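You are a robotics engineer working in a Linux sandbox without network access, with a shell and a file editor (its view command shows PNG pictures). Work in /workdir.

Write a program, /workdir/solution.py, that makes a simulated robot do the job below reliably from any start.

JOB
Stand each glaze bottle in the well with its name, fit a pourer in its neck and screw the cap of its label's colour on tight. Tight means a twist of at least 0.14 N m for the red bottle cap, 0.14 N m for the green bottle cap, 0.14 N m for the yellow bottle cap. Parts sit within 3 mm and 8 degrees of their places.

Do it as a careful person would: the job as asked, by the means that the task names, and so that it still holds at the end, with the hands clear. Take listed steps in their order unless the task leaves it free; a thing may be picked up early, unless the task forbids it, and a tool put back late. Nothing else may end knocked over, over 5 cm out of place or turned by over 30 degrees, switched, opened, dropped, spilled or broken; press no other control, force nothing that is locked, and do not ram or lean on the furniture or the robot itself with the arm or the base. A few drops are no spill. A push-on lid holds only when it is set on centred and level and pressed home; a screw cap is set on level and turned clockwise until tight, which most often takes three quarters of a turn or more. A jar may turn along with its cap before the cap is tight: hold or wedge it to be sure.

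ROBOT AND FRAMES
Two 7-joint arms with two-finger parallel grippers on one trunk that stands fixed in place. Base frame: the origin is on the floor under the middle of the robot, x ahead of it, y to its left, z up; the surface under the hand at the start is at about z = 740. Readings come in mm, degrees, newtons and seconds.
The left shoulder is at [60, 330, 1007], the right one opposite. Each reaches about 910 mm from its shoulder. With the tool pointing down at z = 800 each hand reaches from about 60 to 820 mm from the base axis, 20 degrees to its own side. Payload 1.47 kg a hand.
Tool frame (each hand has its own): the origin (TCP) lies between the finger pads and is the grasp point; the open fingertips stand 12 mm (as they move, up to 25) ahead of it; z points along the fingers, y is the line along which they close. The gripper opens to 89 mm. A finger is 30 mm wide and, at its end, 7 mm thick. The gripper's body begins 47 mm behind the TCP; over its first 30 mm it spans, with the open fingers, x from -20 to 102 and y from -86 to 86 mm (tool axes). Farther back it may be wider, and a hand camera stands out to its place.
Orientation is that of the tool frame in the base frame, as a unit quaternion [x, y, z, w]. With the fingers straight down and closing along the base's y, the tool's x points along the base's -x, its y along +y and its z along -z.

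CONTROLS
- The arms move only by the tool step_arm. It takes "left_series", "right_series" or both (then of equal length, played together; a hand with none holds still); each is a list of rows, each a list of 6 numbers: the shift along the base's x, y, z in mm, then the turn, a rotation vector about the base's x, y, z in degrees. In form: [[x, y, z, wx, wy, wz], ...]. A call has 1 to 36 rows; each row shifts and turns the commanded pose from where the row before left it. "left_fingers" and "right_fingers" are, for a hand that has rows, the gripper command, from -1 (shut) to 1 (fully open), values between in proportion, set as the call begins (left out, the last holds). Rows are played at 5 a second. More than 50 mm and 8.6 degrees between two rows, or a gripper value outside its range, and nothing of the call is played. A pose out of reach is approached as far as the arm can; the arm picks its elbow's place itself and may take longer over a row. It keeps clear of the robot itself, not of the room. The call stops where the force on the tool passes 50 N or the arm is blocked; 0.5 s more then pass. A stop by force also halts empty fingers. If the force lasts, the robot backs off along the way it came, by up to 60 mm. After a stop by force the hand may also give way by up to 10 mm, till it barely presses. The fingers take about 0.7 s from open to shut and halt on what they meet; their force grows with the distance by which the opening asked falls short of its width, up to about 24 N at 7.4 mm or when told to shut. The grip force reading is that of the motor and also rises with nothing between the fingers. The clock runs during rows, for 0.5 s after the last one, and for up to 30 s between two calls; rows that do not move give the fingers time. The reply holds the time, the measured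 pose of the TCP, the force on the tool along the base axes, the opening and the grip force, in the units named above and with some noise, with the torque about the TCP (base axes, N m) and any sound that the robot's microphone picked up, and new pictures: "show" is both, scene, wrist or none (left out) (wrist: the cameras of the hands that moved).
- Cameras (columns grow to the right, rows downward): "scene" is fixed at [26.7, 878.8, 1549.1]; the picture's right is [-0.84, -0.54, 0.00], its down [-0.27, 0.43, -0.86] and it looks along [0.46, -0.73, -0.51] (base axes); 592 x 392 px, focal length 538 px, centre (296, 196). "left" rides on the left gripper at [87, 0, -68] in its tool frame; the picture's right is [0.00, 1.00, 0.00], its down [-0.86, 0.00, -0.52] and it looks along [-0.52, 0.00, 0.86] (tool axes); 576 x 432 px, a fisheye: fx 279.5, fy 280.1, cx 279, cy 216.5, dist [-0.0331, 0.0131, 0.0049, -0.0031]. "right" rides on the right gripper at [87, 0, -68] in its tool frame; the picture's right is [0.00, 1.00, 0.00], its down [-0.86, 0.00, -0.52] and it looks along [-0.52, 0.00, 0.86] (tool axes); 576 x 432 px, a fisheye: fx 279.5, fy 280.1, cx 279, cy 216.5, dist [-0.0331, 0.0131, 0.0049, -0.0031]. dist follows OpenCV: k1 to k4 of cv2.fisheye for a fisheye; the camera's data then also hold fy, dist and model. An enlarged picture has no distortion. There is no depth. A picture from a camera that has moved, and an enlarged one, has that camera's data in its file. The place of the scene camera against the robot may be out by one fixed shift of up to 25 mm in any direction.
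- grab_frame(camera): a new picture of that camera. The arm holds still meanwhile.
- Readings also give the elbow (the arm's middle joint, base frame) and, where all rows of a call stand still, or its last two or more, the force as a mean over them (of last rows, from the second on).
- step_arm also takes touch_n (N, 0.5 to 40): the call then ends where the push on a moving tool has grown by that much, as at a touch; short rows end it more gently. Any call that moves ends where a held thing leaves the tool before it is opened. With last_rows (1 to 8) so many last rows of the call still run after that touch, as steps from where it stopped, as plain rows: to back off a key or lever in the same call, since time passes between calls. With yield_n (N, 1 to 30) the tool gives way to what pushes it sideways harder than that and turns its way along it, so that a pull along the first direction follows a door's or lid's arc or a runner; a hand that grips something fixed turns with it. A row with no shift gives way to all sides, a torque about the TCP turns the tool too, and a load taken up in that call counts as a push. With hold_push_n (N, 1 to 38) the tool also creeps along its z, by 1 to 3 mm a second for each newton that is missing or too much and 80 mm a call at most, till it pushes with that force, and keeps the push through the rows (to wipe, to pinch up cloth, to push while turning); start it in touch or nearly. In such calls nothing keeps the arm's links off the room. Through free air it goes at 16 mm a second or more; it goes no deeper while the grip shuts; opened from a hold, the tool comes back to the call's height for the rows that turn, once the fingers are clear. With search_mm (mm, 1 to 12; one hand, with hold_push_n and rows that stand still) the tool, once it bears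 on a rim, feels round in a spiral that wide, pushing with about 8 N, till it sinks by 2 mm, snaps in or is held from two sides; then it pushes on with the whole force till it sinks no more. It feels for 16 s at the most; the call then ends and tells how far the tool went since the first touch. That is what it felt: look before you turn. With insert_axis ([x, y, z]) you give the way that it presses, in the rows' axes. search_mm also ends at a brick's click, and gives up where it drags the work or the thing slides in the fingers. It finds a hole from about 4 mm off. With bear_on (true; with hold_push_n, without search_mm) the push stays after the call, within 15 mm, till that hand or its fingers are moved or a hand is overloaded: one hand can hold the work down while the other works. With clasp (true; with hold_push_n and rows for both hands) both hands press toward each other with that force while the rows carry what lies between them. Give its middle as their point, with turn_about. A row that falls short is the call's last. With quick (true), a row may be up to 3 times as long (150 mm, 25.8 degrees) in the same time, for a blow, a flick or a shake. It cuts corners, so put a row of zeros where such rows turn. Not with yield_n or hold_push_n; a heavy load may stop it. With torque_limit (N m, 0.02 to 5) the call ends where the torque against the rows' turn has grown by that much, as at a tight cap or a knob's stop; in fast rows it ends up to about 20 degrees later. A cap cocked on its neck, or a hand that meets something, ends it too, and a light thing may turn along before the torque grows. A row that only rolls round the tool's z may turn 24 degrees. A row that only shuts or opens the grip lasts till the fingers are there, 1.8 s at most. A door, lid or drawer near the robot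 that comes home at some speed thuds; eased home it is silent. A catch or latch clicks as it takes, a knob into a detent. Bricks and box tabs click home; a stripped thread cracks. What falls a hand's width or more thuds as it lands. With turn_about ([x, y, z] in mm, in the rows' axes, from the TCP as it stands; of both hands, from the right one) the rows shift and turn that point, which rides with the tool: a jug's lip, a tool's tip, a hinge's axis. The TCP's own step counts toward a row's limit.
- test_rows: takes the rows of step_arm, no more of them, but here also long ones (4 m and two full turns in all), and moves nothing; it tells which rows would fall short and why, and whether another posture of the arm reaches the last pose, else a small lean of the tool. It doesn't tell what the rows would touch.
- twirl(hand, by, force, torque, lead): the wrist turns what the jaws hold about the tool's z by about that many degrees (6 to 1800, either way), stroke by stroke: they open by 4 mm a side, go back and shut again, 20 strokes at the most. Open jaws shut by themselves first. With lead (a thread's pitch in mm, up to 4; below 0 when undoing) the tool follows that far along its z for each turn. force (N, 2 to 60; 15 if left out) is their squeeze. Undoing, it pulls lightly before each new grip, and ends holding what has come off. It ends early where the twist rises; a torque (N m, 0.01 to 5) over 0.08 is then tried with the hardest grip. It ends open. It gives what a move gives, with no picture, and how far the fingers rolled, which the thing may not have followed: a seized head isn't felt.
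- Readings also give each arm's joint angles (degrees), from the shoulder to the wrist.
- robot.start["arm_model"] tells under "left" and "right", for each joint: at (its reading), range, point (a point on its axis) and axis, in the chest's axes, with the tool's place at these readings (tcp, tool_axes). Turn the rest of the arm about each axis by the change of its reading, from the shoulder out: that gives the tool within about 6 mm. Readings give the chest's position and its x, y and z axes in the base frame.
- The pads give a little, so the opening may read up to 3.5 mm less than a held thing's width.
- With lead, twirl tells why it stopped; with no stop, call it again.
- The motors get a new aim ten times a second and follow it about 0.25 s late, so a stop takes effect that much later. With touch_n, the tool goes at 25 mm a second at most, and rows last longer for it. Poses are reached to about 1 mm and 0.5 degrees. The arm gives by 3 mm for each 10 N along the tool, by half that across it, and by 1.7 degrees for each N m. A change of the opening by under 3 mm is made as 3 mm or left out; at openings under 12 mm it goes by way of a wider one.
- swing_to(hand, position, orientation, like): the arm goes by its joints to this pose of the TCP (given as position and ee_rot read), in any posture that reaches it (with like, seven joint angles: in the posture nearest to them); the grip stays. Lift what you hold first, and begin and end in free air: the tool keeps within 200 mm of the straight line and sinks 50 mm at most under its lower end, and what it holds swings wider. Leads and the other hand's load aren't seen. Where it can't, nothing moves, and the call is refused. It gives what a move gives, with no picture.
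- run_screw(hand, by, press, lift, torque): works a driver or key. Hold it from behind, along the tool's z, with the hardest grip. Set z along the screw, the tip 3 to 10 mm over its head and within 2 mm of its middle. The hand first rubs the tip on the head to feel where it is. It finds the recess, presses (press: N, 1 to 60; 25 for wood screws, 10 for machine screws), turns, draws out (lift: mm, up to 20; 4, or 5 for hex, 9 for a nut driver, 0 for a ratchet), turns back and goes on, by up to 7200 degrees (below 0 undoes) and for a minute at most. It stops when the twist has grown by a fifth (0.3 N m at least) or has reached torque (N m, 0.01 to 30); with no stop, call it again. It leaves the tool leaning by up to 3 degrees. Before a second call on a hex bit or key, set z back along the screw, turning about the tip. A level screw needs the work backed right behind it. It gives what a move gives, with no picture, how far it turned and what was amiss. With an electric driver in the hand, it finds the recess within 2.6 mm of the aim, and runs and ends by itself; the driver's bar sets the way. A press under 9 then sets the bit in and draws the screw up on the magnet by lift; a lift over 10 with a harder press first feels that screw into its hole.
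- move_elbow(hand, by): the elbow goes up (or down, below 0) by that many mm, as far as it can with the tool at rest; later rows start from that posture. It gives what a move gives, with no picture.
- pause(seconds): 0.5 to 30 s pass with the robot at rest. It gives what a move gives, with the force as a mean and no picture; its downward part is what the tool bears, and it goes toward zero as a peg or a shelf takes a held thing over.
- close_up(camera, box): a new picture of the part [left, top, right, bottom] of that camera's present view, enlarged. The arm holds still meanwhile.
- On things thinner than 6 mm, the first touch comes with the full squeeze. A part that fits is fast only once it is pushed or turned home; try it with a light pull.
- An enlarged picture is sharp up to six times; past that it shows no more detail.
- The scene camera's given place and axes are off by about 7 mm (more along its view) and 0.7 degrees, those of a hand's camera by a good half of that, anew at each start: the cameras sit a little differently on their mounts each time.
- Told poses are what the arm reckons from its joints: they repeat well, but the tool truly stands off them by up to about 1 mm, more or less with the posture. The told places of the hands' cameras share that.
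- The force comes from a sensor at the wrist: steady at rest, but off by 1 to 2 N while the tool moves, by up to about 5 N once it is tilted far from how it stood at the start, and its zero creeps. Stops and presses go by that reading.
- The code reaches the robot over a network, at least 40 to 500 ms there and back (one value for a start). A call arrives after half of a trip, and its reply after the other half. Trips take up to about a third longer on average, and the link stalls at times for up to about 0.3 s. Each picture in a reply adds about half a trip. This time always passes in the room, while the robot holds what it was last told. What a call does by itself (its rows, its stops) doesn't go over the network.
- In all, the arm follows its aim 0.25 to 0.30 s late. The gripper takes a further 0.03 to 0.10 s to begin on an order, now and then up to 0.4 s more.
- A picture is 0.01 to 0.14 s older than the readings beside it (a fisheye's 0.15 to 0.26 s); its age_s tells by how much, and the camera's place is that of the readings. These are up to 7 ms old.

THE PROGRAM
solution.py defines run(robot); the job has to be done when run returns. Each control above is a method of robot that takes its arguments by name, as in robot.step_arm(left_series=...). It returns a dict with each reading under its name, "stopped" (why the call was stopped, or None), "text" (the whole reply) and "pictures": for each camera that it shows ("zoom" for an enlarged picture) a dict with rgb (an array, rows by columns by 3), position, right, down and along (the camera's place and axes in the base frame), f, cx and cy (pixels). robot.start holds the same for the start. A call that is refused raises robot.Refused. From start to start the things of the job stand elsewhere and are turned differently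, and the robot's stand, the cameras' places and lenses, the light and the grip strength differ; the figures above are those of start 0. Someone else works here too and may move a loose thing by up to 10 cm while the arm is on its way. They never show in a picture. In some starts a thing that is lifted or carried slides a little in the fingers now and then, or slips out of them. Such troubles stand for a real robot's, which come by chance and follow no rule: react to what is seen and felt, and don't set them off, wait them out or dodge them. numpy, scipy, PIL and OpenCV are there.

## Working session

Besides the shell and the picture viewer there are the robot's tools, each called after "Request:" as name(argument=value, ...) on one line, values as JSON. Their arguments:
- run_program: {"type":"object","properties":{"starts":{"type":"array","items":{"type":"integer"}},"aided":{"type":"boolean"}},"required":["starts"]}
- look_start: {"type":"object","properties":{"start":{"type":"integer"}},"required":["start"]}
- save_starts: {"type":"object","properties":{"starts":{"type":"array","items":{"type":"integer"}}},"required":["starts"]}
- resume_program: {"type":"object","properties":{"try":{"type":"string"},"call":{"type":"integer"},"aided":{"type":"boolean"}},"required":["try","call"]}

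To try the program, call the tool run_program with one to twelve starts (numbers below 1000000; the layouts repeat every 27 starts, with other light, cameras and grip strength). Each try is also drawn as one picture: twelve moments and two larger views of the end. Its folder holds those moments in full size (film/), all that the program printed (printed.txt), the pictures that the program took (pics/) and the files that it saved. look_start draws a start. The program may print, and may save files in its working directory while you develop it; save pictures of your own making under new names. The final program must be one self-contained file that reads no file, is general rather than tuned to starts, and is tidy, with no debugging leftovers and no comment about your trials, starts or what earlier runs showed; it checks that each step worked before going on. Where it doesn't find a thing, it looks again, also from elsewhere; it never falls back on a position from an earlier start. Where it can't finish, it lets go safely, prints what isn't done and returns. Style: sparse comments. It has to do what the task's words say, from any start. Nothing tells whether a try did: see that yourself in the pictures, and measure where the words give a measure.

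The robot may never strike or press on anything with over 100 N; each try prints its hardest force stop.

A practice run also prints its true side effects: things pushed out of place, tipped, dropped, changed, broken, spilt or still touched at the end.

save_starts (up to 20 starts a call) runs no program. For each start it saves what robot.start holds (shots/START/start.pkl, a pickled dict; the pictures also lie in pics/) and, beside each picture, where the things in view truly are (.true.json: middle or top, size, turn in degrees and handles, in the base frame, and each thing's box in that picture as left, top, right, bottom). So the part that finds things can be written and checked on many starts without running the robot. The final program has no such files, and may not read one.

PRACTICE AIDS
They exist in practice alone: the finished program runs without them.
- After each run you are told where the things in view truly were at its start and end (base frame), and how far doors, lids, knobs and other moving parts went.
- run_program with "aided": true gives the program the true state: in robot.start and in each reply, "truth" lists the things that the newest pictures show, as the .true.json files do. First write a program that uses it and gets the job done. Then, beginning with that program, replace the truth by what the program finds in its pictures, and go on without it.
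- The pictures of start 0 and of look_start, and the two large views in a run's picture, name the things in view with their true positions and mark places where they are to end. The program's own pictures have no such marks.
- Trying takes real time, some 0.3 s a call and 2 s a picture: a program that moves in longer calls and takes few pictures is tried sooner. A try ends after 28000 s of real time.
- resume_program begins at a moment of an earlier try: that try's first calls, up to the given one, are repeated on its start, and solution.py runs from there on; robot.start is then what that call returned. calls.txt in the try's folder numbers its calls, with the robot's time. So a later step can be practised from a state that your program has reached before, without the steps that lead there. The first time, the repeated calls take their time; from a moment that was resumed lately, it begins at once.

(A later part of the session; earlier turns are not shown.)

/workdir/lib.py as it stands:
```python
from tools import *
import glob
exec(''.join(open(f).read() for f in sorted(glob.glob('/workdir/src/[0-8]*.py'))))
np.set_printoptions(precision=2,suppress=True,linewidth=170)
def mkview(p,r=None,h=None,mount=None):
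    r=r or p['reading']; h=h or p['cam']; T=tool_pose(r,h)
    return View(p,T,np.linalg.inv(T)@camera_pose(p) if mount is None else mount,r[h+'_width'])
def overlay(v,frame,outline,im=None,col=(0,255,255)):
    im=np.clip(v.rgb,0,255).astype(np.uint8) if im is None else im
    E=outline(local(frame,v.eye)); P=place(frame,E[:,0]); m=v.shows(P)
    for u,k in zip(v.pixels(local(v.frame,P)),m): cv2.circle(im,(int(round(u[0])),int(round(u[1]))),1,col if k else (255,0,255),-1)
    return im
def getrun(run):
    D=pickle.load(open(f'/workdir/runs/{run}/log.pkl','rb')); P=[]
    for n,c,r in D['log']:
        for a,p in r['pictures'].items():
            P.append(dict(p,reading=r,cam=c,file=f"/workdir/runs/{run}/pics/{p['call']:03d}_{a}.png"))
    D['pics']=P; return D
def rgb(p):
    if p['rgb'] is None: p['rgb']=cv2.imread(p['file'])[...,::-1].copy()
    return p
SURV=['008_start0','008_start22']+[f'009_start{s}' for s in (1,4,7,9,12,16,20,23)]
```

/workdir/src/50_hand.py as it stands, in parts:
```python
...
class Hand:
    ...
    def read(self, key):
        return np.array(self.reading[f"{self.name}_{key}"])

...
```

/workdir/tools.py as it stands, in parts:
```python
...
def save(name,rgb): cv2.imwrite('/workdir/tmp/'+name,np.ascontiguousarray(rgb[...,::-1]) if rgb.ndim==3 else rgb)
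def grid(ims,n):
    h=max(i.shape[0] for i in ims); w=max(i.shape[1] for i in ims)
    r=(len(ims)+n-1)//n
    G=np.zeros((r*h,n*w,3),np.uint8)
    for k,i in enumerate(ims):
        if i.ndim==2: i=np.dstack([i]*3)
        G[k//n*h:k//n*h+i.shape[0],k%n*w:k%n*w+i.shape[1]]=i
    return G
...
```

```bash
cd /workdir; grep -h REFUSED runs/00[89]*/trace.txt | head -3; head -16 runs/009_start1/trace.txt | cut -c1-200; python3 - <<'E'
s=open('lib.py').read()
s=s.replace("""file=f"/workdir/runs/{run}/pics/{p['call']:03d}_{a}.png"))""","""file=sorted((f for f in glob.glob(f'/workdir/runs/{run}/pics/*.png') if '/000_' not in f),key=lambda f:int(f.split('/')[-1].split('_')[0]))[len(P)]))""")
open('lib.py','w').write(s)
E
python3 t7.py
```

```text
1 swing_to l {} 3.8 [358.4, 304.0, 1079.8] F [0.2, -0.1, -0.1] M [0.02, 0.02, 0.01] w 88.8 q [5, -35, 0, 130, 0, 85, 0] 
2 swing_to r {} 7.8 [358.9, -303.9, 1080.1] F [-0.2, 0.2, -0.1] M [-0.02, -0.03, 0.01] w 88.8 q [4, -35, 1, 129, 0, 85, 0] 
3 swing_to l {} 11.1 [512.2, -151.2, 945.1] F [0.0, 0.0, 0.2] M [-0.01, -0.01, 0.0] w 88.8 q [45, 42, 3, 61, -2, 77, -124] 
4 pause l {} 12.3 [512.2, -150.7, 945.3] F [0.0, 0.2, 0.2] M [-0.03, -0.01, 0.0] w 88.8 q [45, 41, 3, 61, -2, 77, -124] 
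5 close_up {'camera': 'left', 'box': [110, 35, 400, 325]}
6 swing_to l {} 15.9 [331.5, 203.4, 984.9] F [0.1, -0.1, 0.2] M [0.03, -0.01, 0.0] w 88.8 q [24, -35, 1, 145, 1, 70, -1] 
7 swing_to l {} 18.8 [512.0, -149.8, 945.5] F [-0.3, -0.6, 0.3] M [0.09, -0.03, 0.01] w 88.8 q [45, 29, 2, 85, -1, 54, 0] 
8 pause l {} 20.0 [511.9, -149.8, 945.4] F [-0.2, -0.6, 0.2] M [0.09, -0.03, 0.01] w 88.8 q [46, 29, 2, 85, -1, 54, 0] 
9 close_up {'camera': 'left', 'box': [132, 30, 422, 320]}
10 swing_to l {} 23.5 [512.6, -149.9, 944.5] F [0.1, 0.1, -0.2] M [-0.02, 0.01, 0.0] w 88.8 q [47, 42, -1, 61, 1, 78, 124] 
11 pause l {} 24.6 [512.6, -149.7, 944.9] F [0.1, 0.2, -0.2] M [-0.03, 0.01, 0.01] w 88.8 q [47, 42, -1, 61, 1, 78, 124] 
12 close_up {'camera': 'left', 'box': [155, 37, 445, 327]}
13 swing_to l {} 29.0 [485.2, -121.6, 944.6] F [-0.6, -3.5, 0.7] M [0.44, -0.02, 0.28] w 88.8 q [44, 12, 2, 126, -3, 0, 3] 
14 pause l {} 30.1 [485.1, -121.8, 945.0] F [-0.7, -3.1, 0.5] M [0.39, -0.05, 0.27] w 88.8 q [44, 12, 2, 126, -3, 0, 3] 
15 close_up {'camera': 'left', 'box': [142, 88, 412, 358]}
16 swing_to l {} 32.2 [437.4, 52.4, 1100.1] F [-1.0, -2.1, 0.2] M [0.31, -0.07, 0.19] w 88.8 q [36, -25, 0, 131, 0, 42, 1] 
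0 l A [-0.4  -0.34] z786.8 yaw  0.01 rms 0.14 0.07 | B [-0.31 -0.03] z785.7 yaw -0.03 rms 0.11 0.04 | C [-0.42 -0.45] z786.4 yaw  0.03 rms 0.07 0.05 0.97
0 r A [-1.3  -0.55] z785.9 yaw  0.07 rms 0.17 0.03 | B [-1.5  -1.42] z786.7 yaw -0.01 rms 0.15 0.03 | C [-1.27 -0.37] z785.5 yaw  0.02 rms 0.12 0.04 0.94
22 l A [-1.18  0.54] z786.3 yaw  0.12 rms 0.04 0.09 | B [-0.64  0.88] z785.6 yaw  0.05 rms 0.05 0.04 | C [-1.11  0.55] z785.4 yaw  0.06 rms 0.04 0.05 0.94
22 r A [-0.14 -0.08] z786.3 yaw  0.11 rms 0.19 0.04 | B [-0.51 -0.31] z786.8 yaw  0.02 rms 0.11 0.01 | C [0.03 0.19] z786.2 yaw  0.04 rms 0.04 0.02 0.97
1 l A [-0.07  0.23] z787.0 yaw  0.08 rms 0.09 0.08 | B [0.64 0.37] z785.6 yaw  0.04 rms 0.04 0.04 | C [-0.01  0.38] z786.4 yaw  0.07 rms 0.03 0.05 0.96
1 r A [-0.84 -1.04] z786.5 yaw -0.43 rms 0.15 0.08 | B [-1.88 -1.44] z787.1 yaw -0.20 rms 0.24 0.06 | C [-0.87 -1.18] z786.1 yaw -0.28 rms 0.17 0.05 0.91
4 l A [-0.24 -0.25] z785.8 yaw -0.06 rms 0.19 0.07 | B [ 0.36 -0.8 ] z785.7 yaw -0.01 rms 0.10 0.05 | C [-0.18 -0.48] z786.0 yaw -0.01 rms 0.07 0.04 0.98
4 r A [0.09 0.13] z785.3 yaw -0.02 rms 0.15 0.05 | B [-0.8   0.33] z786.7 yaw -0.04 rms 0.12 0.02 | C [ 0.08 -0.  ] z785.6 yaw -0.08 rms 0.10 0.03 0.95
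7 l A [0.06 0.49] z785.7 yaw  0.23 rms 0.12 0.04 | B [0.53 0.98] z785.5 yaw  0.16 rms 0.09 0.03 | C [0.08 0.54] z785.2 yaw  0.18 rms 0.04 0.04 0.93
7 r A [ 0.02 -0.41] z785.7 yaw -0.09 rms 0.17 0.07 | B [-0.4  -0.55] z785.9 yaw -0.04 rms 0.07 0.02 | C [ 0.16 -0.29] z785.7 yaw -0.05 rms 0.10 0.02 0.95
9 l A [-0.21  0.2 ] z785.3 yaw -0.01 rms 0.13 0.02 | B [0.24 0.48] z785.3 yaw -0.00 rms 0.17 0.05 | C [0.42 0.17] z785.6 yaw -0.04 rms 0.03 0.05 0.97
9 r A [0.17 0.7 ] z787.5 yaw -0.00 rms 0.43 0.04 | B [1.85 0.19] z788.2 yaw -0.01 rms 0.37 0.06 | C [0.73 0.48] z787.4 yaw  0.00 rms 0.39 0.05 0.91
12 l A [-0.01  1.02] z784.7 yaw  0.05 rms 0.17 0.08 | B [-0.71  1.06] z785.5 yaw  0.09 rms 0.04 0.07 | C [-0.17  1.03] z785.6 yaw  0.15 rms 0.09 0.08 0.97
12 r A [-0.01  0.74] z786.2 yaw -0.07 rms 0.05 0.02 | B [0.88 0.99] z787.1 yaw  0.00 rms 0.12 0.04 | C [-0.09  0.82] z786.5 yaw -0.04 rms 0.09 0.04 0.95
16 l A [-0.18 -0.15] z786.1 yaw  0.22 rms 0.08 0.04 | B [0.27 0.29] z784.9 yaw  0.01 rms 0.06 0.02 | C [-0.18 -0.13] z786.0 yaw  0.15 rms 0.06 0.03 0.95
16 r A [ 1.27 -1.18] z786.8 yaw -0.13 rms 0.33 0.04 | B [ 0.25 -1.77] z787.7 yaw -0.25 rms 0.17 0.05 | C [ 1.13 -1.01] z786.6 yaw -0.28 rms 0.22 0.04 0.89
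20 l A [-0.39  0.11] z785.1 yaw  0.02 rms 0.19 0.05 | B [0.19 0.  ] z784.9 yaw  0.04 rms 0.10 0.05 | C [-0.21  0.2 ] z785.0 yaw  0.01 rms 0.06 0.06 0.96
20 r A [ 0.31 -0.41] z785.2 yaw -0.16 rms 0.30 0.03 | B [-0.14  0.38] z786.5 yaw -0.16 rms 0.11 0.02 | C [ 0.33 -0.27] z785.5 yaw -0.22 rms 0.10 0.02 0.94
23 l A [-0.31  0.16] z786.6 yaw  0.09 rms 0.23 0.05 | B [-0.69 -0.49] z786.1 yaw -0.04 rms 0.13 0.01 | C [-0.37 -0.09] z786.6 yaw -0.00 rms 0.19 0.01 0.93
23 r A [0.18 0.29] z785.2 yaw -0.03 rms 0.07 0.02 | B [1.05 0.24] z786.2 yaw -0.06 rms 0.13 0.03 | C [ 0.21 -0.02] z785.5 yaw -0.01 rms 0.05 0.02 0.96
```

```bash
cd /workdir; cat > t8.py <<'E'
from lib import *
D=getrun('009_start9'); out=[]
for i,p in enumerate(D['pics']):
    if i<4: continue
    rgb(p); m,r=D['keep'][p['cam']]; v=mkview(p,mount=m); out.append(cv2.resize(overlay(v,r,rack_outline) if 6<=i<10 else p['rgb'],(440,440),interpolation=cv2.INTER_AREA))
save('a.png',grid(out[2:]+out[:2],4))
E
python3 t8.py
```

```text
(no output)
```

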